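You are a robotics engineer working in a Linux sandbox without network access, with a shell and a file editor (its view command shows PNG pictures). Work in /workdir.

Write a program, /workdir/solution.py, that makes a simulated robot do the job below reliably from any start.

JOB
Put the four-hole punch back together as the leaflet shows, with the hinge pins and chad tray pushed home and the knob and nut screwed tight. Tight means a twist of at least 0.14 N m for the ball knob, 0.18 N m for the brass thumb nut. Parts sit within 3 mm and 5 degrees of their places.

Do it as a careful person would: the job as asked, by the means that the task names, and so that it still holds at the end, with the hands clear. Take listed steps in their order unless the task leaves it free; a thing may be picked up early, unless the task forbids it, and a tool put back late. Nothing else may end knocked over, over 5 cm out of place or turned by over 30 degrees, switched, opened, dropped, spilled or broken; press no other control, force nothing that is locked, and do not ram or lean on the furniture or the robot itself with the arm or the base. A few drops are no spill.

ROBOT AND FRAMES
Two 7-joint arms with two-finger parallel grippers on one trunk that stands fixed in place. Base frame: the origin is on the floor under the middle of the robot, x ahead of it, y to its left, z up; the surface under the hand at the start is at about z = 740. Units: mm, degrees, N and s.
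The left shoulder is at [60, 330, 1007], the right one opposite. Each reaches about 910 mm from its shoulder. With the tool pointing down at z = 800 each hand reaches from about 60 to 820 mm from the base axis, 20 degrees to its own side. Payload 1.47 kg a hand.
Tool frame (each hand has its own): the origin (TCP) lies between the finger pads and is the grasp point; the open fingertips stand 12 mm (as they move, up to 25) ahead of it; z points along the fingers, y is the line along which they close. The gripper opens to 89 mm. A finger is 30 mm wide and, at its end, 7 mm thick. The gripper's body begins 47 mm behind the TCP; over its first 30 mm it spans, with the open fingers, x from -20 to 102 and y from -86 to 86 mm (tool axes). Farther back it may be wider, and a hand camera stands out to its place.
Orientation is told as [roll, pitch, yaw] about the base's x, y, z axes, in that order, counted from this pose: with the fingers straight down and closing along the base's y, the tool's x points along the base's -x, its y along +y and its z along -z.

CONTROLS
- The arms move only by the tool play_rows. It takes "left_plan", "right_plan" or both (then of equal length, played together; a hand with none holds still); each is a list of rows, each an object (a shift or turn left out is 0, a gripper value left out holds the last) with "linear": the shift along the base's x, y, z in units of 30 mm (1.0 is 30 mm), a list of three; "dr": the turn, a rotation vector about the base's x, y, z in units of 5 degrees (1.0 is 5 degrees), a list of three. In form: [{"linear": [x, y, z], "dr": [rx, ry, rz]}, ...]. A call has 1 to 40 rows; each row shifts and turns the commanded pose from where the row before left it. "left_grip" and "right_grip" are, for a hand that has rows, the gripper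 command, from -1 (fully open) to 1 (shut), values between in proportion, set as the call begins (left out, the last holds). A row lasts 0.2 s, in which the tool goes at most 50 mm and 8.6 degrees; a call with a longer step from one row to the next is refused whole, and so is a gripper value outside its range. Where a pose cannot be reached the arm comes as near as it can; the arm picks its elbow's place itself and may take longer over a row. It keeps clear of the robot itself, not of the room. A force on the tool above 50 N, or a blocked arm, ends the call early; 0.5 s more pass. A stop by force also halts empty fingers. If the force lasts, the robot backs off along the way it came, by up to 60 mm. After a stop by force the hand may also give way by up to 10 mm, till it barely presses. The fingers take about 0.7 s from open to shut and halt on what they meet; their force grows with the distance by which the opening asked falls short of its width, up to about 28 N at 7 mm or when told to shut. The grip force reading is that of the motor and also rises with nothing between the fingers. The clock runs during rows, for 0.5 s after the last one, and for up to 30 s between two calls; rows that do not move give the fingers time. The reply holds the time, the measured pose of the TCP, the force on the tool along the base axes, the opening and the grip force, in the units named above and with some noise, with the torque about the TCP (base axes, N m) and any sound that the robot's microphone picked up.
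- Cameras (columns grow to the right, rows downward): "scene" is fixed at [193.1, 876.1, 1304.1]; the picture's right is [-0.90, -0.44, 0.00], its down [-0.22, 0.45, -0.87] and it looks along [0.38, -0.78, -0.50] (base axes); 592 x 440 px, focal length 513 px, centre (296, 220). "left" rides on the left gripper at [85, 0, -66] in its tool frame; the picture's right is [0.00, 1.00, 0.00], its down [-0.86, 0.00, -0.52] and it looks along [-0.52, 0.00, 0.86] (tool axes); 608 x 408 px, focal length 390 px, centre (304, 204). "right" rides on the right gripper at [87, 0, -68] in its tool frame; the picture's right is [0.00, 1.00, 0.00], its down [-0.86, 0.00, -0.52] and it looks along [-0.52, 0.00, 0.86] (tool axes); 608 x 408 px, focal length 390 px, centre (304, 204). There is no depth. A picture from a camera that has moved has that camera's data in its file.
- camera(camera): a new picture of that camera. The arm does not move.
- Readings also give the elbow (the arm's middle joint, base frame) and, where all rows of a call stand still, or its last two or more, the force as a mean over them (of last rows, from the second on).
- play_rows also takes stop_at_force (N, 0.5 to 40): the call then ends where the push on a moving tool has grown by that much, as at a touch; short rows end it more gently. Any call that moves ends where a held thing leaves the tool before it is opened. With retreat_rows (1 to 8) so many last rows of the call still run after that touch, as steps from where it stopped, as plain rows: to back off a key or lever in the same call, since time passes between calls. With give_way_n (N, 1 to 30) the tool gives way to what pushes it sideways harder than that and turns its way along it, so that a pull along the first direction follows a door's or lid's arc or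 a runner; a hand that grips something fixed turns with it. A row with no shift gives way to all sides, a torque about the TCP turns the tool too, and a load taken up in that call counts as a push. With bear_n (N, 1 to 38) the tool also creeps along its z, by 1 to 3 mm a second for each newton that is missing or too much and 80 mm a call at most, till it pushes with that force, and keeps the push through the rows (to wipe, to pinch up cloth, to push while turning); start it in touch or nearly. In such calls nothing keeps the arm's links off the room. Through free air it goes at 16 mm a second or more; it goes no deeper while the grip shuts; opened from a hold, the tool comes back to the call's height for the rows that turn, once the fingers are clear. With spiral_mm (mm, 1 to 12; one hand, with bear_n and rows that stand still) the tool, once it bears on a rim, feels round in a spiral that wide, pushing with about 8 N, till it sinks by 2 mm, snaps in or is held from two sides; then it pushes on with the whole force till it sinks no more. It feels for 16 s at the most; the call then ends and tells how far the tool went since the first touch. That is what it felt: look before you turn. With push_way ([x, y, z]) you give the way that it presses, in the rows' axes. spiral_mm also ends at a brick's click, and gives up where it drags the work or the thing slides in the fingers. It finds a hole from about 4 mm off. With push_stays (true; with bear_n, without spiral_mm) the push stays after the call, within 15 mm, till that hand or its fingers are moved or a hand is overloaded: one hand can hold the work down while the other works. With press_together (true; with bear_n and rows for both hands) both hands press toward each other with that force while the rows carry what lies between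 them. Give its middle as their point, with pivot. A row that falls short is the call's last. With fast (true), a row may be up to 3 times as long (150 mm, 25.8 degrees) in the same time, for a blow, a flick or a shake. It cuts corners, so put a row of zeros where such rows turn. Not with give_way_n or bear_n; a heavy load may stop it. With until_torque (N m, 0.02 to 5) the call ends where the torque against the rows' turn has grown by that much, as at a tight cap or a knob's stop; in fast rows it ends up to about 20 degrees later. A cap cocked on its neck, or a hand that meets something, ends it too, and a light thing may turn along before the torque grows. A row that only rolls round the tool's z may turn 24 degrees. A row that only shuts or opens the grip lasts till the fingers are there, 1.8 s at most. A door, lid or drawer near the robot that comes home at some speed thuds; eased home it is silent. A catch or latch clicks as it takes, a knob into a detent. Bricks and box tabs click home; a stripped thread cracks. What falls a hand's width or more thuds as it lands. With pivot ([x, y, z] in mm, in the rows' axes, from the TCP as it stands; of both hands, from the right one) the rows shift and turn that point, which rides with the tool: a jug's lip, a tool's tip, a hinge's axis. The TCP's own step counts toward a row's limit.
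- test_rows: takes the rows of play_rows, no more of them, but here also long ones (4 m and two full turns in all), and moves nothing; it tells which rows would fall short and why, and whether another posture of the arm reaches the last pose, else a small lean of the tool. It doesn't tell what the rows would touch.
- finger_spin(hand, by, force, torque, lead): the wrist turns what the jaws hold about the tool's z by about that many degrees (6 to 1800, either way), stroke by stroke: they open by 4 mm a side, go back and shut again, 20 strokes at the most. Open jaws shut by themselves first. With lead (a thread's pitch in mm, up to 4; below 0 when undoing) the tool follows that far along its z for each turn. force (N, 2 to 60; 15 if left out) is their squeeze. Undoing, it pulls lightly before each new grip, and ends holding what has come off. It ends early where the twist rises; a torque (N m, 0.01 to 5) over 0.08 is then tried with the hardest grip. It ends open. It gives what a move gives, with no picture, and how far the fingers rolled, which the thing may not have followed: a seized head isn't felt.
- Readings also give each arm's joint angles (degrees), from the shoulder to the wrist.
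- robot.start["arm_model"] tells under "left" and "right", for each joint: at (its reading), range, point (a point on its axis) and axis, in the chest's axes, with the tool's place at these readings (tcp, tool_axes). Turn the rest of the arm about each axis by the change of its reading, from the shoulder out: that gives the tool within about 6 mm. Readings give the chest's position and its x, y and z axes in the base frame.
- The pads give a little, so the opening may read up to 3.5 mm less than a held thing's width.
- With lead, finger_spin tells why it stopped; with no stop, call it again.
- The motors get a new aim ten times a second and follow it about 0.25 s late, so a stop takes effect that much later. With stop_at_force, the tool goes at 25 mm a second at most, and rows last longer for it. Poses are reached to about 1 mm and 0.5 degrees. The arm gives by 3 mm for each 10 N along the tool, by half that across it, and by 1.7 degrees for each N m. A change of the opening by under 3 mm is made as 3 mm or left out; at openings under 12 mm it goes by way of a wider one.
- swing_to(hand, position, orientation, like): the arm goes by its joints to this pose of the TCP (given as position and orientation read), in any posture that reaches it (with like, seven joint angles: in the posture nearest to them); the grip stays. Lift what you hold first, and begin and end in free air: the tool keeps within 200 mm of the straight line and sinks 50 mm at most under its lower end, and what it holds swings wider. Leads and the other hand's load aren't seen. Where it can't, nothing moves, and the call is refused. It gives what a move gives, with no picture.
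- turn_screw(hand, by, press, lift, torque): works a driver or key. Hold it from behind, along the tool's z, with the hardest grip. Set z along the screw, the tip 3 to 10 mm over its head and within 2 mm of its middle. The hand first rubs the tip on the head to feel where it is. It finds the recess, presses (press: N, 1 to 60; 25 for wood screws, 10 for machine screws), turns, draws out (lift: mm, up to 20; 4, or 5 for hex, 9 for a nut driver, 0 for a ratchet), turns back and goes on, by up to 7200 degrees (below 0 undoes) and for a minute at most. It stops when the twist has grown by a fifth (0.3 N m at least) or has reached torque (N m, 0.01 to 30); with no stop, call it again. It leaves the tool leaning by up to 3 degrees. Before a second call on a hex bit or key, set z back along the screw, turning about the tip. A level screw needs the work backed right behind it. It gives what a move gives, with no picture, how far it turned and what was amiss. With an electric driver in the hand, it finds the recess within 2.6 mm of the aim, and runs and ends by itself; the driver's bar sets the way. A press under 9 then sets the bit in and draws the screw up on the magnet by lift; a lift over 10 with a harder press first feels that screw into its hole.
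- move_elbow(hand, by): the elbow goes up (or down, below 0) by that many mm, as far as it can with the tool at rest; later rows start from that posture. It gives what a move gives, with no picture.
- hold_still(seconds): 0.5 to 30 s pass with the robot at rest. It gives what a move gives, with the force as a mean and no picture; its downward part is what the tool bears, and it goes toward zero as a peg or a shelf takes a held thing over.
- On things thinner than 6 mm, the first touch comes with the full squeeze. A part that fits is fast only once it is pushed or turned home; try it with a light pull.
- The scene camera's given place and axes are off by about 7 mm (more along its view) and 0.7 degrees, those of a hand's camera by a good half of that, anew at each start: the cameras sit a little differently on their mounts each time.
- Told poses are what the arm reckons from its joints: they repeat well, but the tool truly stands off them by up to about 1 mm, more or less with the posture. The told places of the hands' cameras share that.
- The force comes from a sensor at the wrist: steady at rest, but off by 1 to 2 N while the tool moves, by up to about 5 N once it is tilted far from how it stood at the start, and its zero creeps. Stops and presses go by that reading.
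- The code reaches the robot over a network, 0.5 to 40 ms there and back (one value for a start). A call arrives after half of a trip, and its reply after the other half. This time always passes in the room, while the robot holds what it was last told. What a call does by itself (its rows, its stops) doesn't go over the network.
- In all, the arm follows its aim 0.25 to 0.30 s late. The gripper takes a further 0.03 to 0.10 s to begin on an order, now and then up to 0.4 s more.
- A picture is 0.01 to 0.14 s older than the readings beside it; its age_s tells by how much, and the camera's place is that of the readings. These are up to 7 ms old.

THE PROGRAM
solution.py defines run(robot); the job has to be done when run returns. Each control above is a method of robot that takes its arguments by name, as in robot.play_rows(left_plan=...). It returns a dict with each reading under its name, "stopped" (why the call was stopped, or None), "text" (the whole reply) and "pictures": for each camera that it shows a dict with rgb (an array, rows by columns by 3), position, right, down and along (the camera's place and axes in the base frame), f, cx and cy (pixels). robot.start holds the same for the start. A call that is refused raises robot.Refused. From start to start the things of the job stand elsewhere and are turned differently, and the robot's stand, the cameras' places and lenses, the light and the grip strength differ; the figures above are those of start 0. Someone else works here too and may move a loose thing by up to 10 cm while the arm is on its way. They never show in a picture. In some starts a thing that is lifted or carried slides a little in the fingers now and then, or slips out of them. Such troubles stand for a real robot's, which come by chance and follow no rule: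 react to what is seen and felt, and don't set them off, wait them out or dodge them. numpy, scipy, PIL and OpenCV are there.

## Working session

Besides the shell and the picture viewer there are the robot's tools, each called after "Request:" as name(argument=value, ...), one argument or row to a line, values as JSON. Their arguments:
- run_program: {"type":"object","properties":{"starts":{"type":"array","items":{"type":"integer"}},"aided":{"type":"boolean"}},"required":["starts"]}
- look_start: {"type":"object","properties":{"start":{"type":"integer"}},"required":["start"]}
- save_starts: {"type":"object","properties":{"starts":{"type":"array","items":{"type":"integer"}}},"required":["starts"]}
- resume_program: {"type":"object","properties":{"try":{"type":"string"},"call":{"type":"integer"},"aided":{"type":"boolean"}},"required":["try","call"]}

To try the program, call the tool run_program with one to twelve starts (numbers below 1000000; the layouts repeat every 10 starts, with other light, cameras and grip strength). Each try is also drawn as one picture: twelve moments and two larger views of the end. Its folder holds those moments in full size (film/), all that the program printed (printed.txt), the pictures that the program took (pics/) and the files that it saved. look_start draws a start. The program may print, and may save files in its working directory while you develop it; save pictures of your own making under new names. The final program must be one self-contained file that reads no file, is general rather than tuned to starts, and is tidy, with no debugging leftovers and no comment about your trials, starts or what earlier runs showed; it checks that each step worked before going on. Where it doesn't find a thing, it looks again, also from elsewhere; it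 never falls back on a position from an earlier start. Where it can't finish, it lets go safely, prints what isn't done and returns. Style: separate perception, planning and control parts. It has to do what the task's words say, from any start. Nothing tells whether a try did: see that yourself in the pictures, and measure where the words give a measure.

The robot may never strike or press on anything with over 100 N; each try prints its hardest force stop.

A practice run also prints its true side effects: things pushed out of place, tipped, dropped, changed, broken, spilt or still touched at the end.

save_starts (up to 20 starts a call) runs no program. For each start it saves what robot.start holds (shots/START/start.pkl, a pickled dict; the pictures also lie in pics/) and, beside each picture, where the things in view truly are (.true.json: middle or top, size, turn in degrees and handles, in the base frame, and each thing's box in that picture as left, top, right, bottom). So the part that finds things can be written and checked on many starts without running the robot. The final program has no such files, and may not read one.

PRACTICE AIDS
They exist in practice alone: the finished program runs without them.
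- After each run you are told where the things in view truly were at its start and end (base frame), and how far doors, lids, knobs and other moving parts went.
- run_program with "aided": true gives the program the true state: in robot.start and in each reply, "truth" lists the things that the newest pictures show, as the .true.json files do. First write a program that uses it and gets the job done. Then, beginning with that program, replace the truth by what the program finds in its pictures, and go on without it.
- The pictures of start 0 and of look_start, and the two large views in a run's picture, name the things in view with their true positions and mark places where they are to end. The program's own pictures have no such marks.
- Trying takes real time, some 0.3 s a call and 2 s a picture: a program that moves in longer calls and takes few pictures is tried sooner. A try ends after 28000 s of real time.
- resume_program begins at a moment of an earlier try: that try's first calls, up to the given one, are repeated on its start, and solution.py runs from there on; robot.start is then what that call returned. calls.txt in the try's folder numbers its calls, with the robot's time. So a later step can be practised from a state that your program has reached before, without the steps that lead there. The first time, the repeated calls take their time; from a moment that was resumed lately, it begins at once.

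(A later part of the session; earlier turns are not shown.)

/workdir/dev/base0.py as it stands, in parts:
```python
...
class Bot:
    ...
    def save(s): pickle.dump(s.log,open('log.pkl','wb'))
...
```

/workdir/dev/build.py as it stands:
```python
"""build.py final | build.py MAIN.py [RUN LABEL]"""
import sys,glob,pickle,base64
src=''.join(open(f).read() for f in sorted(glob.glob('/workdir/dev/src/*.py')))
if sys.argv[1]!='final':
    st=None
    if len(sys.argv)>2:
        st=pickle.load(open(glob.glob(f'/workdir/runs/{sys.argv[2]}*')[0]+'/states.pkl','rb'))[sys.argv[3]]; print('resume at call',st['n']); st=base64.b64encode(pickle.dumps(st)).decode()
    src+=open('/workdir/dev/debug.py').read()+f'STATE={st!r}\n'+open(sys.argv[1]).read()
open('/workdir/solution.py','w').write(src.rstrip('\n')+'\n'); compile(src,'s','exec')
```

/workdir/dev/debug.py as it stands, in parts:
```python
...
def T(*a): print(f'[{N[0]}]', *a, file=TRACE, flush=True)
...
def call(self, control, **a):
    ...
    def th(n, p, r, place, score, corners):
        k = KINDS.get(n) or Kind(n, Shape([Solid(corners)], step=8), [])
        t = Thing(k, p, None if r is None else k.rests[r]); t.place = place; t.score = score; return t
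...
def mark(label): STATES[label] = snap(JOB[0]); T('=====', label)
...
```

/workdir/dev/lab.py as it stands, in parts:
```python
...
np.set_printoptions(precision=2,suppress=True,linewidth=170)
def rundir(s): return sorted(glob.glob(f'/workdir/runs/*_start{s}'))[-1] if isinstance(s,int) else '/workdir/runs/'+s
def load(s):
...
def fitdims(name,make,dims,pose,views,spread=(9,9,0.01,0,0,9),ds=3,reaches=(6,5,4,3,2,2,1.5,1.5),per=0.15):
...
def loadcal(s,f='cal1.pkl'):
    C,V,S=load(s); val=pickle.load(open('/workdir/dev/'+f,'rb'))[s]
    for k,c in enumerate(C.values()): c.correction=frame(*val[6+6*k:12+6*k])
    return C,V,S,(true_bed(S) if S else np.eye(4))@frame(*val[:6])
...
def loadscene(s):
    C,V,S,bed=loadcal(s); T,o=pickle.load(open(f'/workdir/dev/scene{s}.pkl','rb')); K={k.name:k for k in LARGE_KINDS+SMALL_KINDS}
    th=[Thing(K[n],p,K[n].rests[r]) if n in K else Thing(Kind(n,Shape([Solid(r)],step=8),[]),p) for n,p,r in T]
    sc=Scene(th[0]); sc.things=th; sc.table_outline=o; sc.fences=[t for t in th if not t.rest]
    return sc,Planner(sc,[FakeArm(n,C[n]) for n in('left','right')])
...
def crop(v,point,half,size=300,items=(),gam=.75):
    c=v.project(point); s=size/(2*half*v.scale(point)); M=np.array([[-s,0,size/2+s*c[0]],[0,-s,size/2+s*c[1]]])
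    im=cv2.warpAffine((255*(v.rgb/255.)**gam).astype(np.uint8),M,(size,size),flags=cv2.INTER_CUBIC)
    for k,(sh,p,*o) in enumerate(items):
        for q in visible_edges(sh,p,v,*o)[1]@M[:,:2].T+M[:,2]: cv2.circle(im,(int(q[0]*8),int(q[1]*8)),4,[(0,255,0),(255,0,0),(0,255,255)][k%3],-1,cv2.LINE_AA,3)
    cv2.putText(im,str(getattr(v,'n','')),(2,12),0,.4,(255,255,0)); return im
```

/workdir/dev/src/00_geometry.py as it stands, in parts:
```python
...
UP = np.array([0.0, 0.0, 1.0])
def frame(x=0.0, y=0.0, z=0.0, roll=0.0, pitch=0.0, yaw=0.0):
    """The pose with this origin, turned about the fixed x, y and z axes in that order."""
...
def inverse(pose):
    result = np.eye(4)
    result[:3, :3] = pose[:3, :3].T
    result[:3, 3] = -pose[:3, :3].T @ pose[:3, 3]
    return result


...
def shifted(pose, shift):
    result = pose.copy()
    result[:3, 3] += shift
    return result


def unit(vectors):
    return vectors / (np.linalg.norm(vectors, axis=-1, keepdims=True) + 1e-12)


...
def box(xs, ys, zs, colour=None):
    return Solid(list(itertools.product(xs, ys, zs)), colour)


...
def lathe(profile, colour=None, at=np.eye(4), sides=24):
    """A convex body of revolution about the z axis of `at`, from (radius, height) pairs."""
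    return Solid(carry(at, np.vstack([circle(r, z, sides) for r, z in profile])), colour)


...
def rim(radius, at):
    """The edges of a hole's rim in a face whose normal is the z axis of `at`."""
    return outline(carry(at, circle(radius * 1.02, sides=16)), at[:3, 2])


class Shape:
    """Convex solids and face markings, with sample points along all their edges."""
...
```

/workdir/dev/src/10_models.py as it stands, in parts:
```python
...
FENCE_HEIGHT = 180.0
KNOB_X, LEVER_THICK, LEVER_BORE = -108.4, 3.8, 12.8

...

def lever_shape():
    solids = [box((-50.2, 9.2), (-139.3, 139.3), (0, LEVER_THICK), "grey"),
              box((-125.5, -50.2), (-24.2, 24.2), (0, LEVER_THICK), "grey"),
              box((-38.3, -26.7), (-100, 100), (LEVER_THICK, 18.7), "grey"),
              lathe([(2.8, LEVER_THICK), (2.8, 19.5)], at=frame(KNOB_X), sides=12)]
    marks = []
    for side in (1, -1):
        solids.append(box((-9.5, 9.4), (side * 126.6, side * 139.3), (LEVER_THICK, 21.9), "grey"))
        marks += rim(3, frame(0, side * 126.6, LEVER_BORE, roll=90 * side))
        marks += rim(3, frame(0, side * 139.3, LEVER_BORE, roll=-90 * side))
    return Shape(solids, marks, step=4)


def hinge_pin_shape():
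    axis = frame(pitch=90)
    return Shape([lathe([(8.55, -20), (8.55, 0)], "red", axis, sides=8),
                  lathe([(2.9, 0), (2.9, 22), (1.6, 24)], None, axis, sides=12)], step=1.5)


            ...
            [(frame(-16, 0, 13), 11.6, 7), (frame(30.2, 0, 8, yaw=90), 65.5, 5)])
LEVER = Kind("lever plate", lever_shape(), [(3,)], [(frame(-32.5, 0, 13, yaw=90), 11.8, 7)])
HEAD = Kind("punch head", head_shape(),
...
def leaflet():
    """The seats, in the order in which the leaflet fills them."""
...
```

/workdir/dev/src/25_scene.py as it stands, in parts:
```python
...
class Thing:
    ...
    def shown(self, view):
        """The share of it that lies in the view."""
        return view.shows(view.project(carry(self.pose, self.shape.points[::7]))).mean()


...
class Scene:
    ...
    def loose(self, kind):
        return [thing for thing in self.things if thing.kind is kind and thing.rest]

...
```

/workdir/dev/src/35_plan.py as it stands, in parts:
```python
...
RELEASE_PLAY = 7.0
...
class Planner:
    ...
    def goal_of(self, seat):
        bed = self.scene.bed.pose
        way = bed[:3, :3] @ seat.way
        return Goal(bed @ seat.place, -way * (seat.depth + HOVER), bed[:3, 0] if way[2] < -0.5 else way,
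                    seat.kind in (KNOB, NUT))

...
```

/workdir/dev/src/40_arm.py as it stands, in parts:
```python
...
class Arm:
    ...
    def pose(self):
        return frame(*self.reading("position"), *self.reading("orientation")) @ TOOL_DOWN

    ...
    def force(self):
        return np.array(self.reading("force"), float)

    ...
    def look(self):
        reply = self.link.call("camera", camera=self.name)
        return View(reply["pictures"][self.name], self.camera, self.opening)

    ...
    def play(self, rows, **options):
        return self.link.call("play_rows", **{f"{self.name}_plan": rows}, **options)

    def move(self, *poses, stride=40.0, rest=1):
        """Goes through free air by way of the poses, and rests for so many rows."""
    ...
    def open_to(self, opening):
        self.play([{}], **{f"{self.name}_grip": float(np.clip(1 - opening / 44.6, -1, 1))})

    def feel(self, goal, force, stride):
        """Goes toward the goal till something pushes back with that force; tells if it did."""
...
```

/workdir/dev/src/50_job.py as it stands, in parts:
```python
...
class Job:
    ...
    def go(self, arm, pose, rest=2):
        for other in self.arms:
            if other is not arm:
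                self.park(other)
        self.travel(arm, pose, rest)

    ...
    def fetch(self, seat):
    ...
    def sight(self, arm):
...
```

```bash
cd /workdir/dev; cut -c1-210 ../runs/010_start61/trace.txt; ls ../runs/010_start61/pics; python mont.py -r -g .7 -s .6 -c 3 $(ls ../runs/010_start61/pics/*.png | tail -8)
```

```text
[222] ===== lever plate
[222] transfer lever plate [361.46 228.1  753.22] 0.3s ('left', np.float64(3.4), array([ 0.  ,  0.  , 91.13]), array([ 0.  ,  0.  , 88.98]), array([ -0.  , -32.5 ,  30.88]))
[223] 358.1 play_r l 18  [388.0, 229.2, 892.7] [-0.1, 0.1, 91.3] F [-0.5, 0.3, -0.3] M [-0.04, -0.08, 0.01] w 21.6 0.1 j7 -76.4 el 1300.2 
[224] 359.1 play_r l 1 {'left_grip': 0.38} [388.0, 229.1, 892.7] [-0.1, 0.1, 91.3] F [-0.5, 0.1, -0.1] M [-0.01, -0.07, 0.01] w 27.6 0.0 j7 -76.4 el 1300.2 
[225] settle lever plate [-0.34  2.18  0.    0.    0.    0.23] 0.74
[226] 360.5 play_r l 4  [387.1, 231.0, 795.4] [0.3, 0.0, 91.3] F [-0.2, 0.1, -0.1] M [-0.02, -0.03, 0.0] w 27.6 0.1 j7 -73.7 el 1303.1 
[227] 362.3 play_r l 6 {'stop_at_force': 5} [386.8, 231.8, 773.3] [0.3, 0.0, 91.3] F [-0.5, 0.3, -0.3] M [-0.05, -0.07, 0.01] w 27.6 0.1 j7 -72.1 el 1299.8 
[228] 363.2 play_r l 1 {'left_grip': 1.0} [387.3, 230.8, 773.8] [0.3, 0.0, 91.2] F [-0.7, 0.4, 0.2] M [-0.09, -0.05, -0.08] w 12.0 27.6 j7 -72.1 el 1299.9 
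[229] 364.4 play_r l 3  [386.6, 231.0, 803.1] [0.3, 0.0, 91.3] F [-0.4, 0.1, -4.4] M [-0.02, -0.06, 0.0] w 12.0 28.3 j7 -74.1 el 1304.0 
[230] 368.2 play_r l 15  [545.1, -76.0, 885.8] [0.2, 0.1, 89.3] F [-0.3, 0.3, -4.5] M [-0.04, -0.03, 0.0] w 12.0 27.6 j7 -42.5 el 1207.8 
[231] sight bed [-0.07  0.    0.    0.    0.    0.01] held [ 0.27 -0.08  0.02] [-0.05 -0.07 -0.06]
[232] 369.4 play_r l 3  [545.5, -74.8, 881.9] [0.2, 0.1, 89.3] F [-0.5, 0.2, -4.4] M [-0.03, -0.07, 0.01] w 12.0 27.5 j7 -42.6 el 1207.1 
[233] 371.7 play_r l 26 {'stop_at_force': 4} [545.7, -73.8, 874.5] [-0.1, 0.1, 89.2] F [-0.7, 2.6, -3.5] M [-0.04, -0.05, -0.03] w 12.0 28.3 j7 -42.5 el 1207.1 {'stopped': 'stopped in row 8 (left hand): touch'}
[235] 373.0 play_r l 1 {'left_grip': 0.55} [545.2, -74.3, 875.7] [-0.1, 0.1, 89.2] F [-0.8, 0.0, -0.3] M [0.0, -0.11, 0.0] w 19.6 0.0 j7 -42.5 el 1207.1 
[236] 374.5 play_r l 5  [545.3, -74.9, 915.1] [-0.1, 0.1, 89.2] F [-0.6, 0.1, -0.4] M [-0.02, -0.09, 0.0] w 19.6 0.1 j7 -43.2 el 1214.1 
[238] 379.2 play_r l 20  [328.6, 480.4, 1050.6] [-0.3, -0.1, 60.1] F [-0.6, 0.2, 0.0] M [-0.03, -0.07, 0.0] w 19.6 0.0 j7 -138.9 el 1274.0 
[239] 386.8 play_r r 35  [575.4, -261.4, 906.4] [0.0, -25.0, 90.3] F [-0.4, -0.1, 0.3] M [0.01, -0.05, -0.03] w 31.6 0.1 j7 85.0 el 1268.0 
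[241] 394.4 play_r r 33  [575.3, -169.1, 906.0] [-0.1, -25.2, -89.9] F [0.1, 0.1, -0.4] M [-0.02, 0.02, -0.01] w 31.6 0.1 j7 -35.6 el 1204.0 
[243] 398.0 play_r r 15  [329.2, -479.4, 1050.4] [0.2, -0.1, -60.2] F [-0.3, 0.2, 0.1] M [-0.02, -0.05, -0.01] w 31.6 0.0 j7 -92.9 el 1112.1 
[244] 405.4 play_r l 34  [580.0, 107.6, 907.3] [0.0, -25.0, -89.9] F [-1.2, -0.2, -0.3] M [-0.01, -0.14, 0.07] w 19.6 0.1 j7 92.1 el 1269.0 
[246] 413.0 play_r l 33  [582.9, 16.1, 907.5] [0.0, -25.1, 90.0] F [-0.2, 0.6, 0.6] M [-0.1, 0.0, -0.01] w 19.6 0.0 j7 -38.4 el 1160.0 
[247] ===== end
256_left.json
256_left.png
259_left.json
259_left.png
266_left.json
266_left.png
269_left.json
269_left.png
272_left.json
272_left.png
276_right.json
276_right.png
278_right.json
278_right.png
281_left.json
281_left.png
284_left.json
284_left.png
```

View /workdir/pics/m.png

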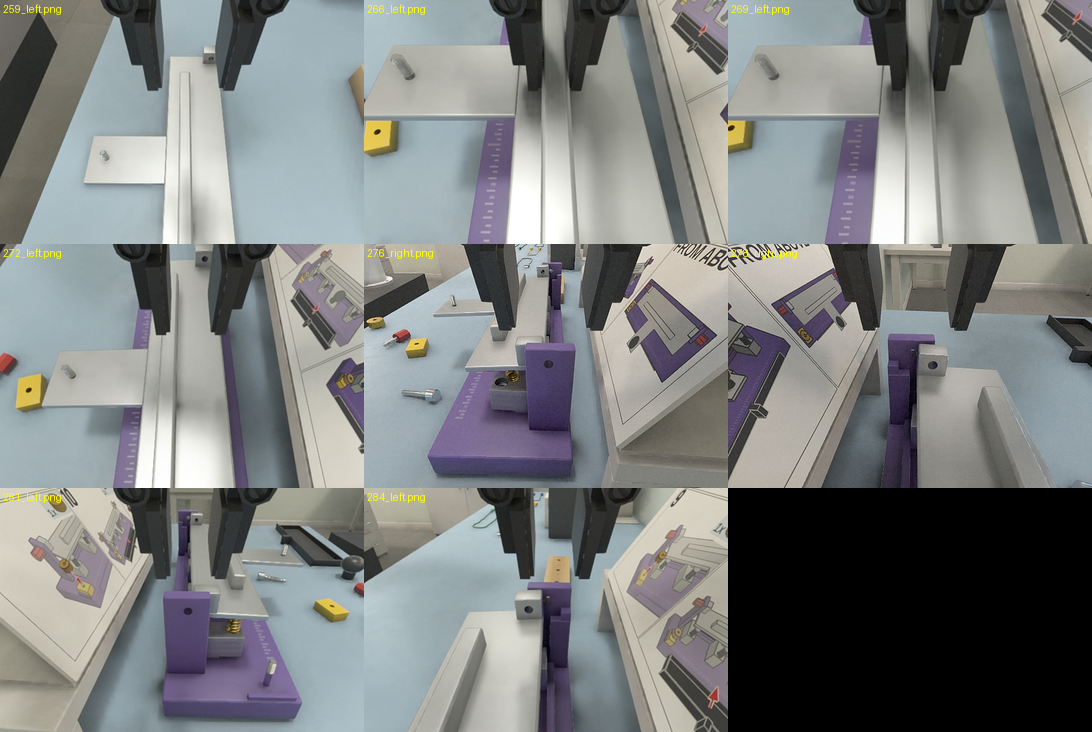

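```bash
cd /workdir/dev; grep -n -A9 "def lever" dims.py | cut -c1-220; cat > t10.py <<'E'
from lab import *
def lever(xf,xb,w,t,xt,wt,r0,r1,rw,rz,l0,li,lz,bz,kx,kz):
    solids=[box((xf,xb),(-w,w),(0,t),'grey'),box((xt,xf),(-wt,wt),(0,t),'grey'),box((r0,r1),(-rw,rw),(t,rz),'grey'),lathe([(2.9,t),(2.9,kz)],at=frame(kx),sides=12)]
    marks=[]
    for s in (1,-1):
        solids.append(box((l0,xb),(s*li,s*w),(t,lz),'grey'))
        marks+=rim(3.1,frame(0,s*li,bz,roll=90*s))+rim(3.1,frame(0,s*w,bz,roll=-90*s))
    return Shape(solids,marks,step=2)
D=dict(xf=-50.2,xb=9.3,w=139.3,t=5.5,xt=-125.5,wt=24.2,r0=-38.3,r1=-26.7,rw=100,rz=20.4,l0=-9.5,li=126.6,lz=23.6,bz=14.5,kx=-108.4,kz=21)
out=[]
for s in (60,61,62,63,65,67):
    C,V,S,bed=loadcal(s); sc,_=loadscene(s); th=sc.loose(LEVER)[0]
    vs=[v for v in V if th.shown(v)>.35]
    t=[t for t in S['truth'] if 'lever' in t['name']]
    if t: print(t[0]['centre'],t[0].get('size'),t[0].get('foot_top_z'),sc.table)
    fitdims(f'{s} {len(vs)}',lever,D,th.pose,vs,spread=(.5,9,.01,0,0,9),reaches=(3,2,2,1.5,1.5)); out.append(fitdims.dims)
print(dict(zip(D,np.median(out,0).round(1).tolist())))
E
python t10.py
```

```text
[456.0, 292.0, 742.0] [280.0, 136.0, 23.0] [731.0, 754.0] 729.8683119306854
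60 6 [513.36 290.8  729.87] -1.29 {'xf': -50.39, 'xb': 8.71, 'w': 139.3, 't': 3.85, 'xt': -125.32, 'wt': 23.99, 'r0': -37.9, 'r1': -26.52, 'rw': 99.4, 'rz': 19.89, 'l0': -9.82, 'li': 126.56, 'lz': 22.65, 'bz': 13.22, 'kx': -108.43, 'kz': 21.03} res 0.23Traceback (most recent call last):
  File "/workdir/dev/t10.py", line 12, in <module>
    C,V,S,bed=loadcal(s); sc,_=loadscene(s); th=sc.loose(LEVER)[0]
              ~~~~~~~^^^
  File "/workdir/dev/lab.py", line 55, in loadcal
    C,V,S=load(s); val=pickle.load(open('/workdir/dev/'+f,'rb'))[s]
          ~~~~^^^
  File "/workdir/dev/lab.py", line 7, in load
    d=rundir(s); L=pickle.load(open(d+'/log.pkl','rb')); C={}; V=[]
                               ~~~~^^^^^^^^^^^^^^^^^^^
FileNotFoundError: [Errno 2] No such file or directory: '/workdir/runs/010_start61/log.pkl'
```

```bash
cd /workdir/dev; sed -i "s|def rundir(s): return sorted(glob.glob(f'/workdir/runs/\*_start{s}'))\[-1\]|def rundir(s): return sorted(glob.glob(f'/workdir/runs/*_start{s}'))[0]|" lab.py; python t10.py; python - <<'E'
import glob,json,pickle
D={}
for f in glob.glob('/workdir/shots/*/pics/*.true.json')+glob.glob('/workdir/shots/*/*.true.json'):
    j=json.load(open(f)); j=j if isinstance(j,list) else j.get('things')
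    for t in j: D.setdefault(t['name'],set()).add(tuple(t['size']))
for l in pickle.load(open('/workdir/runs/010_start61/views.pkl','rb')):
    for t in l['truth'] or []: D.setdefault(t['name'],set()).add(tuple(t['size']))
for k,v in D.items(): print(k,sorted(v)[:4])
print(l['truth'][0])
E
```

```text
[456.0, 292.0, 742.0] [280.0, 136.0, 23.0] [731.0, 754.0] 729.8683119306854
60 6 [513.36 290.8  729.87] -1.29 {'xf': -50.39, 'xb': 8.71, 'w': 139.3, 't': 3.85, 'xt': -125.32, 'wt': 23.99, 'r0': -37.9, 'r1': -26.52, 'rw': 99.4, 'rz': 19.89, 'l0': -9.82, 'li': 126.56, 'lz': 22.65, 'bz': 13.22, 'kx': -108.43, 'kz': 21.03} res 0.23
[362.0, 228.0, 754.0] [280.0, 136.0, 23.0] [742.0, 765.0] 741.9188306678877
61 4 [420.02 228.98 741.92] 1.09 {'xf': -50.42, 'xb': 8.78, 'w': 139.1, 't': 4.06, 'xt': -125.47, 'wt': 24.15, 'r0': -37.79, 'r1': -27.6, 'rw': 100.04, 'rz': 18.79, 'l0': -9.8, 'li': 126.41, 'lz': 22.45, 'bz': 13.28, 'kx': -108.26, 'kz': 21.47} res 0.24
[316.0, 404.0, 748.0] [280.0, 136.0, 23.0] [736.0, 759.0] 736.1365294375911
62 3 [372.17 420.42 736.14] 16.01 {'xf': -50.33, 'xb': 9.08, 'w': 140.03, 't': 2.12, 'xt': -125.63, 'wt': 24.28, 'r0': -37.72, 'r1': -28.05, 'rw': 100.28, 'rz': 18.05, 'l0': -9.72, 'li': 127.26, 'lz': 20.6, 'bz': 11.32, 'kx': -108.53, 'kz': 19.83} res 0.16
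[343.0, 324.0, 748.0] [280.0, 136.0, 23.0] [736.0, 759.0] 735.8372741024849
63 3 [400.35 333.72 735.84] 9.19 {'xf': -49.97, 'xb': 9.0, 'w': 139.55, 't': 3.29, 'xt': -125.11, 'wt': 24.21, 'r0': -37.07, 'r1': -27.44, 'rw': 100.43, 'rz': 17.55, 'l0': -9.44, 'li': 126.62, 'lz': 21.79, 'bz': 12.8, 'kx': -108.13, 'kz': 20.47} res 0.22
[345.0, 407.0, 744.0] [280.0, 136.0, 23.0] [733.0, 756.0] 732.5850421623786
65 5 [403.54 412.32 732.59] 4.92 {'xf': -50.22, 'xb': 8.79, 'w': 139.4, 't': 3.18, 'xt': -125.34, 'wt': 24.06, 'r0': -37.8, 'r1': -26.57, 'rw': 99.37, 'rz': 19.75, 'l0': -9.9, 'li': 126.75, 'lz': 22.22, 'bz': 12.61, 'kx': -108.36, 'kz': 20.71} res 0.21
[350.0, 102.0, 759.0] [280.0, 136.0, 23.0] [747.0, 770.0] 747.4931017290352
67 3 [408.29 101.62 747.5 ] -0.88 {'xf': -50.28, 'xb': 8.91, 'w': 139.53, 't': 2.8, 'xt': -125.43, 'wt': 24.04, 'r0': -37.67, 'r1': -27.6, 'rw': 100.06, 'rz': 18.28, 'l0': -9.68, 'li': 126.94, 'lz': 21.56, 'bz': 12.0, 'kx': -108.35, 'kz': 20.3} res 0.2
{'xf': -50.3, 'xb': 8.9, 'w': 139.5, 't': 3.2, 'xt': -125.4, 'wt': 24.1, 'r0': -37.8, 'r1': -27.5, 'rw': 100.0, 'rz': 18.5, 'l0': -9.8, 'li': 126.7, 'lz': 22.0, 'bz': 12.7, 'kx': -108.4, 'kz': 20.6}
punch bed [(356.0, 112.0, 105.0)]
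punch head [(24.0, 51.0, 26.0)]
return spring [(12.0, 11.0, 22.0)]
punch pin [(14.0, 14.0, 48.0)]
punch lever plate [(280.0, 136.0, 23.0)]
hinge pin [(17.0, 17.0, 44.0)]
{'name': 'punch bed', 'centre': [542.0, -76.0, 795.0], 'size': [356.0, 112.0, 105.0], 'yaw': -91.0, 'tilt': 0, 'foot_top_z': [742.0, 847.0]}
```

```bash
cd /workdir/dev; python - <<'E'
from PIL import Image
import numpy as np
R='/workdir/runs/010_start61/pics/'
def c(f,box,s): 
    im=Image.open(R+f).convert('RGB').rotate(180).crop(box); im=Image.fromarray((255*(np.array(im)/255.)**.8).astype('uint8')); return im.resize((im.width*s,im.height*s),Image.LANCZOS)
ims=[c('276_right.png',(160,130,360,290),2),c('278_right.png',(250,140,450,300),2),c('281_left.png',(260,130,460,290),2)]
Image.fromarray(np.hstack([np.array(i) for i in ims])).save('/workdir/pics/m.png')
E
```

```text
(no output)
```

View /workdir/pics/m.png

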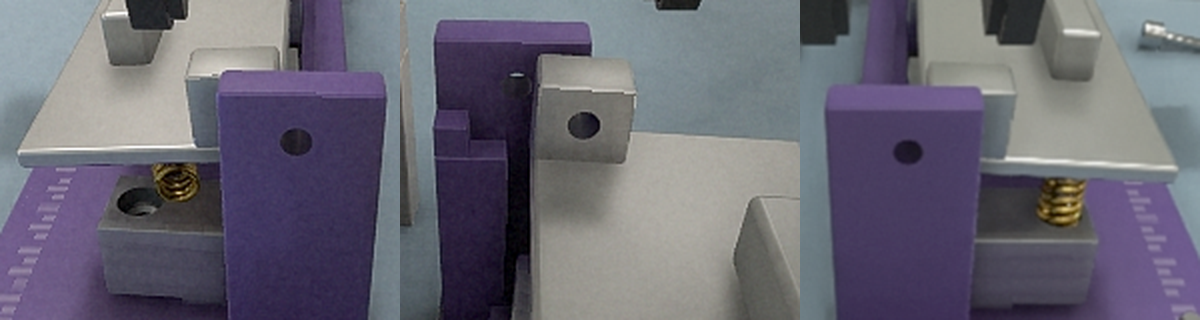

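```bash
cd /workdir/dev; python - <<'E'
p='src/10_models.py'; s=open(p).read()
a=s.index('def lever_shape'); b=s.index('def hinge_pin_shape')
s=s[:a]+'''def lever_shape():
    solids = [box((-49.8, 9.5), (-139.6, 139.6), (0, 4.4), "grey"),
              box((-125.1, -49.8), (-24.2, 24.2), (0, 4.4), "grey"),
              box((-37.4, -26.8), (-100, 100), (4.4, 19.6), "grey"),
              lathe([(2.8, 4.4), (2.8, 21)], at=frame(KNOB_X), sides=12)]
    marks = []
    for side in (1, -1):
        solids.append(box((-9.4, 9.4), (side * 126.7, side * 139.6), (4.4, 22.6), "grey"))
        marks += rim(3, frame(0, side * 126.7, LEVER_BORE, roll=90 * side))
        marks += rim(3, frame(0, side * 139.6, LEVER_BORE, roll=-90 * side))
    return Shape(solids, marks, step=4)


'''+s[b:]
s=s.replace("-108.4, 3.8, 12.8","-108.0, 5.0, 14.0").replace("frame(-32.5, 0, 13, yaw=90), 11.8","frame(-32.1, 0, 14, yaw=90), 12")
open(p,'w').write(s)
E
cat > m2.py <<'E'
def approach(job,seat):
    mark(seat.name)
    plan = job.fetch(seat)
    arm, goal = plan.arm, job.planner.goal_of(seat)
    twin = inverse(goal.pose) @ plan.put @ plan.grasp.held
    job.go(arm, shifted(plan.put, goal.back))
    job.sight(arm)
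    goal = job.planner.goal_of(seat)
    tool = goal.pose @ twin @ inverse(arm.held)
    arm.move(shifted(tool, unit(goal.back) * (seat.depth + 3)), rest=2)
    T('target',tool[:3,3])
    return arm,tool,goal,-unit(goal.back)
def release(job,arm,seat,goal):
    arm.open_to(arm.opening + RELEASE_PLAY + 1)
    thing, arm.load = arm.load, None
    thing.pose, thing.place, thing.rest = goal.pose, seat.place, None
    job.scene.things.append(thing)
    arm.move(shifted(arm.aim, 40 * UP), stride=15, rest=2)
    arm.look()
def main(job):
    S=leaflet()
    seat=S[12]
    arm,tool,goal,way=approach(job,seat)
    arm.feel(shifted(tool,3*way),8,1.2)
    arm.feel(shifted(arm.aim,3*job.scene.bed.pose[:3,0]),4,.4)
    arm.play([{}]*2)
    release(job,arm,seat,goal)
    for seat in S[13:15]:
        arm,tool,goal,way=approach(job,seat)
        for k in range(15):
            if arm.feel(shifted(arm.aim,2*way),30,1): break
            if -arm.force@way>25: break
        arm.look()
        release(job,arm,seat,goal)
    mark('end')
E
python build.py m2.py 009 'lever plate'
```

```text
resume at call 222
```

Request:
resume_program(
  try="009_start61",
  call=222,
  aided=true,
)

```text
start 61: the program ran to its end; ended at 455 s after 75 calls; force stops 0; side effects: none; picture: runs/011_start61/film.png
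truly, at the start (base frame, mm): punch bed middle [542.0, -76.0, 795.0], turned -91.0 degrees; punch head middle [431.0, -129.0, 755.0], turned -34.0 degrees; return spring middle [680.0, 228.0, 753.0], turned -112.0 degrees; punch pin middle [462.0, 428.0, 766.0], turned -75.0 degrees; punch head middle [353.0, -167.0, 755.0], turned 165.0 degrees; return spring middle [514.0, 313.0, 753.0], turned -92.0 degrees; punch pin middle [445.0, 1.0, 766.0], turned -131.0 degrees; punch head middle [473.0, -478.0, 755.0], turned 144.0 degrees; return spring middle [743.0, 349.0, 753.0], turned -5.0 degrees; punch pin middle [372.0, 43.0, 766.0], turned 168.0 degrees; punch head middle [564.0, -353.0, 755.0], turned -83.0 degrees; return spring middle [685.0, 294.0, 753.0], turned -140.0 degrees; punch pin middle [527.0, 167.0, 766.0], turned -122.0 degrees; punch lever plate middle [362.0, 228.0, 754.0], turned -89.0 degrees; hinge pin middle [333.0, -29.0, 750.0], turned -19.0 degrees; hinge pin middle [296.0, -99.0, 750.0], turned 12.0 degrees
truly, at the end (base frame, mm): punch bed middle [542.0, -76.0, 795.0], turned -91.0 degrees; punch head middle [555.0, 44.0, 781.0], turned -90.0 degrees; return spring middle [542.0, -185.0, 800.0], turned 15.0 degrees; punch pin middle [538.0, 44.0, 797.0], turned -124.0 degrees; punch head middle [553.0, -36.0, 781.0], turned -90.0 degrees; return spring middle [537.0, -36.0, 800.0], turned -124.0 degrees; punch pin middle [429.0, -157.0, 748.0], turned -107.0 degrees; punch head middle [550.0, -195.0, 781.0], turned -94.0 degrees; return spring middle [538.0, 44.0, 800.0], turned -7.0 degrees; punch head middle [552.0, -116.0, 781.0], turned -91.0 degrees; punch pin middle [536.0, -36.0, 797.0], turned -142.0 degrees; punch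 lever plate middle [519.0, -75.0, 832.0], turned -92.0 degrees; hinge pin middle [581.0, 73.0, 835.0], turned 3.0 degrees; hinge pin middle [575.0, -238.0, 834.0], turned 13.0 degrees; paper stop middle [380.0, -54.0, 749.0], turned -166.0 degrees; chad tray middle [300.0, -353.0, 753.0], turned 86.0 degrees
```

```bash
cd /workdir/dev; sed -e 's/ j7.*el [0-9.]*//' -e "s/{'stop_at_force': /{/" -e 's/play_r //' ../runs/011_start61/trace.txt | cut -c1-190; python mont.py -r -g .7 -s .5 -c 4 $(ls ../runs/011_start61/pics/*.png | tail -8)
```

```text
[222] ===== lever plate
[222] transfer lever plate [361.71 228.11 753.57] 0.4s ('left', np.float64(3.4), array([ 0.  ,  0.  , 91.13]), array([ 0.  ,  0.  , 88.98]), array([ -0.  , -32.1 ,  31.88]))
[223] 358.1 l 18  [388.1, 228.9, 893.9] [0.2, -0.1, 91.4] F [-0.5, 0.2, -0.3] M [-0.02, -0.07, 0.01] w 21.6 0.0 
[224] 359.1 l 1 {'left_grip': 0.37} [388.1, 228.9, 893.9] [0.2, -0.1, 91.3] F [-0.4, 0.2, -0.2] M [-0.02, -0.06, 0.01] w 27.6 0.1 
[225] settle lever plate [-0.94  0.96  0.    0.    0.    0.08] 0.77
[226] 360.5 l 4  [386.6, 229.8, 796.9] [0.0, 0.3, 91.3] F [-0.5, 0.3, -0.2] M [-0.03, -0.07, 0.0] w 27.6 0.0 
[227] 362.3 l 6 {5} [386.0, 230.4, 774.3] [0.0, 0.3, 91.3] F [-0.6, 0.4, -0.3] M [-0.06, -0.08, 0.0] w 27.6 0.0 
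[228] 363.2 l 1 {'left_grip': 1.0} [386.4, 229.5, 774.5] [0.1, 0.3, 91.2] F [-0.8, 0.8, 0.4] M [-0.1, -0.05, -0.11] w 12.0 27.6 
[229] 364.4 l 3  [386.0, 230.4, 804.4] [0.1, 0.2, 91.3] F [-0.4, 0.3, -4.4] M [-0.05, -0.05, 0.0] w 12.0 28.3 
[230] 368.3 l 15  [546.1, -76.4, 885.7] [0.2, 0.0, 89.2] F [-0.6, 0.2, -4.4] M [-0.04, -0.08, 0.0] w 12.0 27.5 
[231] sight bed [-0.06 -0.01  0.    0.    0.   -0.02] held [-0.57  0.74 -0.01] [ 0.   -0.04 -0.13]
[232] 369.5 l 3  [546.4, -75.2, 881.2] [0.2, 0.0, 88.7] F [-0.2, 0.3, -4.3] M [-0.02, -0.02, 0.01] w 12.0 28.2 
[232] target [546.58 -75.93 854.24]
[233] 374.4 l 25 {8} [546.4, -75.0, 860.4] [0.0, 0.1, 88.7] F [-1.3, 0.5, -3.6] M [-0.02, -0.07, -0.02] w 12.0 28.3 {'stopped': 'stopped in row 22 (left hand): touch'}
[234] 376.1 l 8 {4} [546.5, -75.0, 860.5] [-0.1, 0.1, 88.7] F [-1.0, 0.2, -3.6] M [-0.05, -0.06, -0.01] w 12.0 27.9 {'stopped': 'stopped in row 6 (left hand): touch'}
[235] 377.0 l 2  [546.5, -75.0, 860.5] [-0.1, 0.1, 88.7] F [-0.9, 0.1, -3.4] M [0.0, -0.08, 0.0] w 12.0 27.8 
[236] 377.9 l 1 {'left_grip': 0.55} [546.6, -75.1, 861.3] [-0.1, 0.1, 88.7] F [-0.4, 0.2, -0.5] M [-0.02, -0.06, 0.0] w 19.6 0.1 
[237] 379.5 l 5  [546.7, -75.3, 900.4] [-0.1, 0.1, 88.7] F [-0.8, 0.1, -0.2] M [-0.02, -0.1, 0.01] w 19.6 0.1 
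[238] ===== right hinge pin
[238] transfer hinge pin [296.23 -99.71 750.17] 0.3s ('right', np.float64(6.2), array([  0.  ,   0.  , 101.93]), array([ 0.  ,  0.  , 88.96]), array([-24.  ,   0.  ,  19.45]))
[239] 384.4 l 20  [330.3, 479.6, 1050.0] [0.0, 0.1, 60.0] F [-0.4, 0.1, -0.3] M [-0.01, -0.07, 0.0] w 19.6 0.0 
[240] 393.0 r 34  [302.0, -125.0, 824.9] [0.0, -0.1, 102.1] F [-0.2, 0.1, 0.1] M [-0.01, -0.03, 0.0] w 31.6 0.1 
[241] 393.7 r 1 {'right_grip': 0.29} [302.0, -125.0, 824.9] [0.0, -0.1, 102.1] F [-0.1, -0.3, -0.1] M [0.06, -0.01, 0.0] w 31.6 0.1 
[242] settle hinge pin [ 0.77 -0.12  0.    0.    0.    0.3 ] 0.64
[243] 394.7 r 2  [301.9, -123.9, 791.7] [0.2, 0.0, 102.6] F [-0.2, 0.1, 0.1] M [0.01, -0.02, 0.0] w 31.6 0.0 
[244] 396.5 r 6 {5} [301.4, -124.3, 769.6] [0.2, 0.0, 102.5] F [-0.2, 0.4, 0.1] M [-0.05, -0.03, -0.01] w 31.6 0.1 
[245] 397.6 r 1 {'right_grip': 1.0} [302.2, -124.0, 769.8] [0.2, 0.0, 102.5] F [-0.4, -0.2, -0.1] M [0.04, -0.05, 0.0] w 15.6 27.7 
[246] 398.8 r 3  [302.0, -124.4, 799.1] [0.1, 0.0, 102.5] F [-0.4, 0.1, -0.4] M [-0.01, -0.05, -0.01] w 15.6 28.4 
[247] 402.4 r 14  [574.9, -283.3, 855.2] [0.0, -0.3, 88.9] F [-0.3, -0.1, -0.2] M [0.03, -0.04, 0.0] w 15.6 27.7 
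[248] sight bed [ 1.    1.08 -0.15  0.    0.   -0.21] held [0.4  0.09 0.  ] [-0.   -0.   -0.04]
[249] 403.6 r 3  [574.8, -277.4, 855.6] [0.0, -0.3, 88.9] F [-0.1, 0.0, 0.0] M [0.01, -0.02, 0.0] w 15.6 27.9 
[249] target [ 575.21 -250.26  855.5 ]
[250] 404.5 r 2 {30} [575.3, -275.5, 855.2] [0.0, -0.3, 88.9] F [-0.1, -0.1, 0.1] M [0.02, -0.02, 0.0] w 15.6 28.3 
[251] 405.5 r 2 {30} [574.7, -273.2, 855.1] [0.0, -0.3, 88.9] F [-0.3, 0.4, -0.1] M [-0.04, -0.05, -0.01] w 15.6 27.9 
[252] 406.4 r 2 {30} [575.0, -271.4, 855.3] [0.0, -0.3, 89.0] F [-0.5, -0.2, -0.2] M [0.02, -0.01, 0.01] w 15.6 27.9 
[253] 407.4 r 2 {30} [574.9, -268.8, 855.2] [0.0, -0.2, 89.0] F [-0.7, -0.4, 0.1] M [0.02, 0.02, 0.02] w 15.6 27.7 
[254] 408.3 r 2 {30} [575.2, -267.2, 855.1] [0.0, -0.3, 89.0] F [-1.2, -0.3, -0.2] M [0.03, 0.0, 0.03] w 15.6 27.7 
[255] 409.3 r 2 {30} [575.1, -265.8, 855.2] [0.0, -0.3, 89.0] F [-1.1, -0.3, 0.1] M [0.06, 0.01, 0.04] w 15.6 27.1 
[256] 410.2 r 2 {30} [575.1, -264.0, 855.0] [0.1, -0.2, 89.0] F [-1.3, -2.1, 0.1] M [0.03, 0.02, 0.04] w 15.6 27.8 
[257] 411.1 r 2 {30} [575.0, -263.1, 855.2] [0.0, 0.0, 88.8] F [-0.3, -4.5, 0.0] M [-0.08, 0.0, -0.01] w 15.6 28.1 
[258] 412.1 r 2 {30} [575.0, -263.0, 855.3] [0.0, 0.1, 88.7] F [-1.1, -6.0, 0.3] M [-0.08, -0.01, 0.02] w 15.6 28.5 
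[259] 413.0 r 2 {30} [575.0, -262.9, 855.3] [0.1, 0.3, 88.6] F [-2.9, -9.8, 1.5] M [-0.1, 0.02, 0.07] w 15.6 27.7 
[260] 414.0 r 2 {30} [575.0, -262.9, 855.4] [0.2, 0.3, 88.6] F [-3.6, -11.5, 1.6] M [-0.13, 0.05, 0.1] w 15.6 27.9 
[261] 414.9 r 2 {30} [574.9, -262.8, 855.3] [0.2, 0.5, 88.4] F [-3.3, -14.2, 1.7] M [-0.14, 0.05, 0.11] w 15.6 28.4 
[262] 415.9 r 2 {30} [574.8, -262.7, 855.2] [0.3, 0.6, 88.3] F [-4.1, -15.8, 2.3] M [-0.18, 0.06, 0.1] w 15.6 27.7 
[263] 416.8 r 2 {30} [574.5, -262.6, 854.9] [0.3, 0.8, 88.2] F [-5.4, -18.8, 2.7] M [-0.28, 0.11, 0.15] w 15.6 27.7 
[264] 417.8 r 2 {30} [574.4, -262.4, 854.5] [0.4, 1.0, 87.9] F [-5.7, -20.9, 1.6] M [-0.33, 0.09, 0.17] w 15.6 27.5 
[266] 419.6 r 1 {'right_grip': 0.47} [574.4, -262.3, 854.5] [0.4, 1.0, 87.9] F [-0.2, 0.1, -0.1] M [0.0, -0.03, 0.0] w 23.6 0.1 
[267] 421.1 r 5  [574.9, -247.1, 895.2] [-0.2, 0.0, 88.6] F [0.0, 0.0, -0.3] M [0.01, 0.0, 0.0] w 23.6 0.1 
[268] ===== left hinge pin
[268] transfer hinge pin [333.28 -29.   750.17] 0.2s ('right', np.float64(3.8), array([   0.  ,    0.  , -108.43]), array([  0.  ,   0.  , -91.25]), array([-24.  ,   0.  ,  19.45]))
[269] 427.2 r 26  [341.7, -3.5, 824.7] [0.1, 0.0, -108.3] F [0.0, 0.0, 0.0] M [0.01, 0.0, -0.01] w 23.6 0.0 
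[270] 428.1 r 1 {'right_grip': 0.29} [341.8, -3.5, 824.7] [0.1, 0.0, -108.3] F [0.2, 0.2, 0.2] M [-0.01, 0.03, -0.01] w 31.6 0.1 
[271] settle hinge pin [-0.12 -0.4   0.    0.    0.   -0.33] 0.57
[272] 429.2 r 2  [341.7, -3.4, 791.6] [0.2, 0.0, -108.7] F [-0.2, 0.2, 0.1] M [-0.01, -0.02, 0.0] w 31.6 0.0 
[273] 430.9 r 6 {5} [341.5, -3.5, 769.6] [0.2, 0.1, -108.7] F [0.1, 0.2, 0.0] M [-0.02, 0.02, 0.0] w 31.6 0.0 
[274] 432.0 r 1 {'right_grip': 1.0} [341.5, -3.5, 769.6] [0.2, 0.1, -108.7] F [0.1, 0.4, 0.0] M [-0.05, 0.01, 0.0] w 15.6 28.4 
[275] 433.2 r 3  [341.8, -3.9, 799.4] [0.1, -0.2, -108.8] F [-0.1, 0.3, -0.2] M [-0.03, -0.01, 0.0] w 15.6 28.1 
[276] 436.6 r 13  [583.6, 130.7, 855.0] [0.0, 0.0, -91.4] F [0.0, 0.1, -0.2] M [0.0, 0.0, 0.0] w 15.6 28.2 
[277] sight bed [ 0.51  0.58 -0.21  0.    0.    0.29] held [-0.01  0.07 -0.01] [ 0.01 -0.01  0.01]
[278] 437.8 r 3  [583.2, 126.7, 854.9] [0.0, 0.0, -90.9] F [0.0, 0.0, 0.0] M [0.01, 0.0, 0.0] w 15.6 28.1 
[278] target [582.33 100.22 855.29]
[279] 438.8 r 2 {30} [583.3, 125.2, 855.8] [0.0, 0.0, -90.9] F [-0.1, 0.1, -0.3] M [0.01, -0.01, -0.01] w 15.6 27.5 
[280] 439.7 r 2 {30} [582.9, 123.2, 855.7] [0.0, 0.0, -90.9] F [-0.4, -0.1, -0.2] M [0.03, -0.06, 0.0] w 15.6 28.2 
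[281] 440.6 r 2 {30} [582.8, 121.7, 855.9] [0.0, 0.1, -90.9] F [-1.3, 1.3, -0.6] M [-0.01, -0.02, -0.05] w 15.6 27.6 
[282] 441.6 r 2 {30} [582.5, 119.3, 855.2] [-0.1, 0.0, -91.0] F [-2.3, 0.8, -0.1] M [0.02, -0.03, -0.09] w 15.6 27.9 
[283] 442.5 r 2 {30} [582.5, 117.8, 855.3] [-0.1, 0.0, -91.1] F [-2.3, 0.9, -0.3] M [0.03, 0.05, -0.11] w 15.6 27.5 
[284] 443.5 r 2 {30} [582.5, 115.4, 855.3] [-0.1, 0.0, -91.1] F [-2.7, 1.1, 0.3] M [0.02, 0.02, -0.12] w 15.6 28.4 
[285] 444.4 r 2 {30} [582.6, 113.2, 855.0] [-0.1, 0.0, -91.1] F [-2.5, 0.8, 0.1] M [0.01, 0.09, -0.12] w 15.6 28.3 
[286] 445.4 r 2 {30} [582.5, 112.3, 855.1] [-0.1, 0.1, -91.1] F [-3.3, 1.4, -0.4] M [0.03, 0.06, -0.15] w 15.6 27.7 
[287] 446.3 r 2 {30} [582.3, 109.2, 855.2] [-0.1, 0.0, -91.1] F [-2.6, 1.1, 0.1] M [-0.01, 0.05, -0.12] w 15.6 27.9 
[288] 447.3 r 2 {30} [582.5, 107.8, 855.2] [-0.2, 0.1, -91.1] F [-3.3, 1.6, 0.0] M [0.0, 0.09, -0.16] w 15.6 27.6 
[289] 448.2 r 2 {30} [582.4, 105.4, 855.2] [-0.1, 0.0, -91.0] F [-2.4, 0.5, 0.3] M [0.03, 0.06, -0.1] w 15.6 28.0 
[290] 449.1 r 2 {30} [582.1, 103.8, 855.2] [-0.1, 0.0, -91.0] F [-3.1, 1.3, -0.4] M [0.0, 0.02, -0.11] w 15.6 27.2 
[291] 450.1 r 2 {30} [582.2, 102.1, 855.2] [-0.1, 0.1, -91.0] F [-3.5, 1.2, -0.1] M [0.05, 0.05, -0.13] w 15.6 28.5 
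[292] 451.0 r 2 {30} [581.9, 99.3, 855.1] [-0.1, 0.0, -91.0] F [-2.9, 0.7, 0.4] M [0.03, 0.06, -0.1] w 15.6 27.7 
[293] 452.0 r 2 {30} [581.9, 98.9, 855.2] [-0.1, 0.1, -90.9] F [-1.8, 2.8, -0.6] M [0.1, 0.04, -0.09] w 15.6 28.1 
[295] 452.9 r 1 {'right_grip': 0.47} [583.3, 97.3, 855.5] [-0.1, 0.2, -90.9] F [0.2, -0.1, -0.2] M [0.03, 0.03, 0.0] w 23.6 0.1 
[296] 454.5 r 5  [583.6, 97.0, 895.3] [-0.1, 0.2, -90.9] F [0.0, -0.2, -0.2] M [0.05, 0.0, -0.01] w 23.6 0.1 
[297] ===== end
```

View /workdir/pics/m.png

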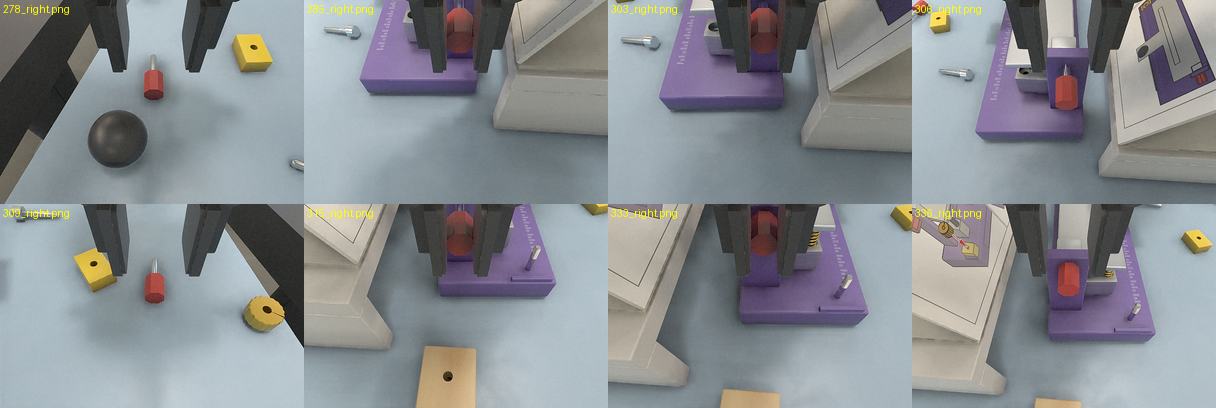

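```bash
cd /workdir/dev; cat > tr.sh <<'E'
#!/bin/bash
# tr.sh RUNPREFIX : compact trace
sed -e 's/ j7.*el [0-9.]*//' -e "s/{'stop_at_force': /{/" -e 's/play_r //' -e 's/array(//g' -e 's/np.float64//g' -e 's/, /,/g' -e 's/  */ /g' /workdir/runs/$1*/trace.txt
E
chmod +x tr.sh; python - <<'E'
s=open('m2.py').read(); s=s[:s.index('def main')]
s=s.replace("    arm.open_to(arm.opening + RELEASE_PLAY + 1)","    arm.move(shifted(arm.aim,arm.pose[:3,3]-arm.aim[:3,3]))\n    arm.open_to(arm.opening + RELEASE_PLAY + 1)")
open('h.py','w').write(s)
open('m2.py','w').write(s+'''def main(job):
    S=leaflet()
    seat=S[12]; bx=job.scene.bed.pose[:3,0]
    arm,tool,goal,way=approach(job,seat)
    arm.move(shifted(arm.aim,-2.5*bx))
    arm.feel(shifted(tool,3*way-2.5*bx),8,1.2)
    arm.move(shifted(arm.aim,1*UP))
    arm.feel(shifted(arm.aim,6*bx),4,.6)
    arm.feel(shifted(arm.aim,4*way),4,.6)
    release(job,arm,seat,goal)
    for seat in S[13:15]:
        arm,tool,goal,way=approach(job,seat)
        arm.feel(shifted(tool,3*way),10,1.2)
        arm.play([{}]*5,bear_n=15,push_way=way.tolist())
        arm.play([{}]*2)
        arm.aim=arm.pose
        release(job,arm,seat,goal)
    seat=S[15]
    arm,tool,goal,way=approach(job,seat)
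    arm.feel(shifted(tool,3*way),3,.8)
    arm.look()
    mark('spin')
    for k in range(3):
        r=job.link.call('finger_spin',hand=arm.name,by=1800,force=20,torque=.2,lead=1.0)
        print(r['text'][-500:])
        arm.look()
        if r['stopped']: break
    arm.aim=arm.pose
    release(job,arm,seat,goal)
    mark('end')
''')
E
python build.py m2.py 009 'lever plate'
```

```text
resume at call 222
```

Request:
resume_program(
  try="009_start61",
  call=222,
  aided=true,
)

```text
start 61: the program ran to its end; ended at 445 s after 54 calls; force stops 0; side effects: none; picture: runs/012_start61/film.png
truly, at the start (base frame, mm): punch bed middle [542.0, -76.0, 795.0], turned -91.0 degrees; punch head middle [431.0, -129.0, 755.0], turned -34.0 degrees; return spring middle [680.0, 228.0, 753.0], turned -112.0 degrees; punch pin middle [462.0, 428.0, 766.0], turned -75.0 degrees; punch head middle [353.0, -167.0, 755.0], turned 165.0 degrees; return spring middle [514.0, 313.0, 753.0], turned -92.0 degrees; punch pin middle [445.0, 1.0, 766.0], turned -131.0 degrees; punch head middle [473.0, -478.0, 755.0], turned 144.0 degrees; return spring middle [743.0, 349.0, 753.0], turned -5.0 degrees; punch pin middle [372.0, 43.0, 766.0], turned 168.0 degrees; punch head middle [564.0, -353.0, 755.0], turned -83.0 degrees; return spring middle [685.0, 294.0, 753.0], turned -140.0 degrees; punch pin middle [527.0, 167.0, 766.0], turned -122.0 degrees; punch lever plate middle [362.0, 228.0, 754.0], turned -89.0 degrees; hinge pin middle [333.0, -29.0, 750.0], turned -19.0 degrees; hinge pin middle [296.0, -99.0, 750.0], turned 12.0 degrees
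truly, at the end (base frame, mm): punch bed middle [542.0, -76.0, 795.0], turned -91.0 degrees; punch head middle [555.0, 44.0, 781.0], turned -90.0 degrees; return spring middle [541.0, -185.0, 800.0], turned 15.0 degrees; punch pin middle [538.0, 44.0, 797.0], turned -125.0 degrees; punch head middle [553.0, -36.0, 781.0], turned -90.0 degrees; return spring middle [537.0, -36.0, 800.0], turned -124.0 degrees; punch pin middle [429.0, -157.0, 748.0], turned -107.0 degrees; punch head middle [550.0, -195.0, 781.0], turned -94.0 degrees; return spring middle [538.0, 44.0, 800.0], turned -7.0 degrees; punch pin middle [534.0, -116.0, 796.0], turned -179.0 degrees; punch head middle [551.0, -116.0, 781.0], turned -91.0 degrees; punch pin middle [536.0, -36.0, 797.0], turned -142.0 degrees; punch lever plate middle [523.0, -76.0, 830.0], turned -90.0 degrees; hinge pin middle [582.0, 86.0, 834.0], turned 6.0 degrees; paper stop middle [380.0, -54.0, 749.0], turned -166.0 degrees; chad tray middle [300.0, -353.0, 753.0], turned 86.0 degrees
le "solution.py", line 1496, in main
    arm,tool,goal,way=approach(job,seat)
                      ~~~~~~~~^^^^^^^^^^
  File "solution.py", line 1460, in approach
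    plan = job.fetch(seat)
  File "solution.py", line 1339, in fetch
    self.pick(thing, plan)
    ~~~~~~~~~^^^^^^^^^^^^^
  File "solution.py", line 1345, in pick
    self.go(arm, shifted(plan.pick, (120 if thing.kind.large else 55) * UP))
    ~~~~~~~^^^^^^^^^^^^^^^^^^^^^^^^^^^^^^^^^^^^^^^^^^^^^^^^^^^^^^^^^^^^^^^^^
  File "solution.py", line 1275, in go
    self.park(other)
    ~~~~~~~~~^^^^^^^
  File "solution.py", line 1288, in park
    self.travel(arm, tool_pose((330, 480 * side, 1050), 60 * side), 0)
    ~~~~~~~~~~~^^^^^^^^^^^^^^^^^^^^^^^^^^^^^^^^^^^^^^^^^^^^^^^^^^^^^^^
  File "solution.py", line 1281, in travel
    raise Trouble(f"the {arm.name} hand has no clear way")
<run_path>.Trouble: the right hand has no clear way
```

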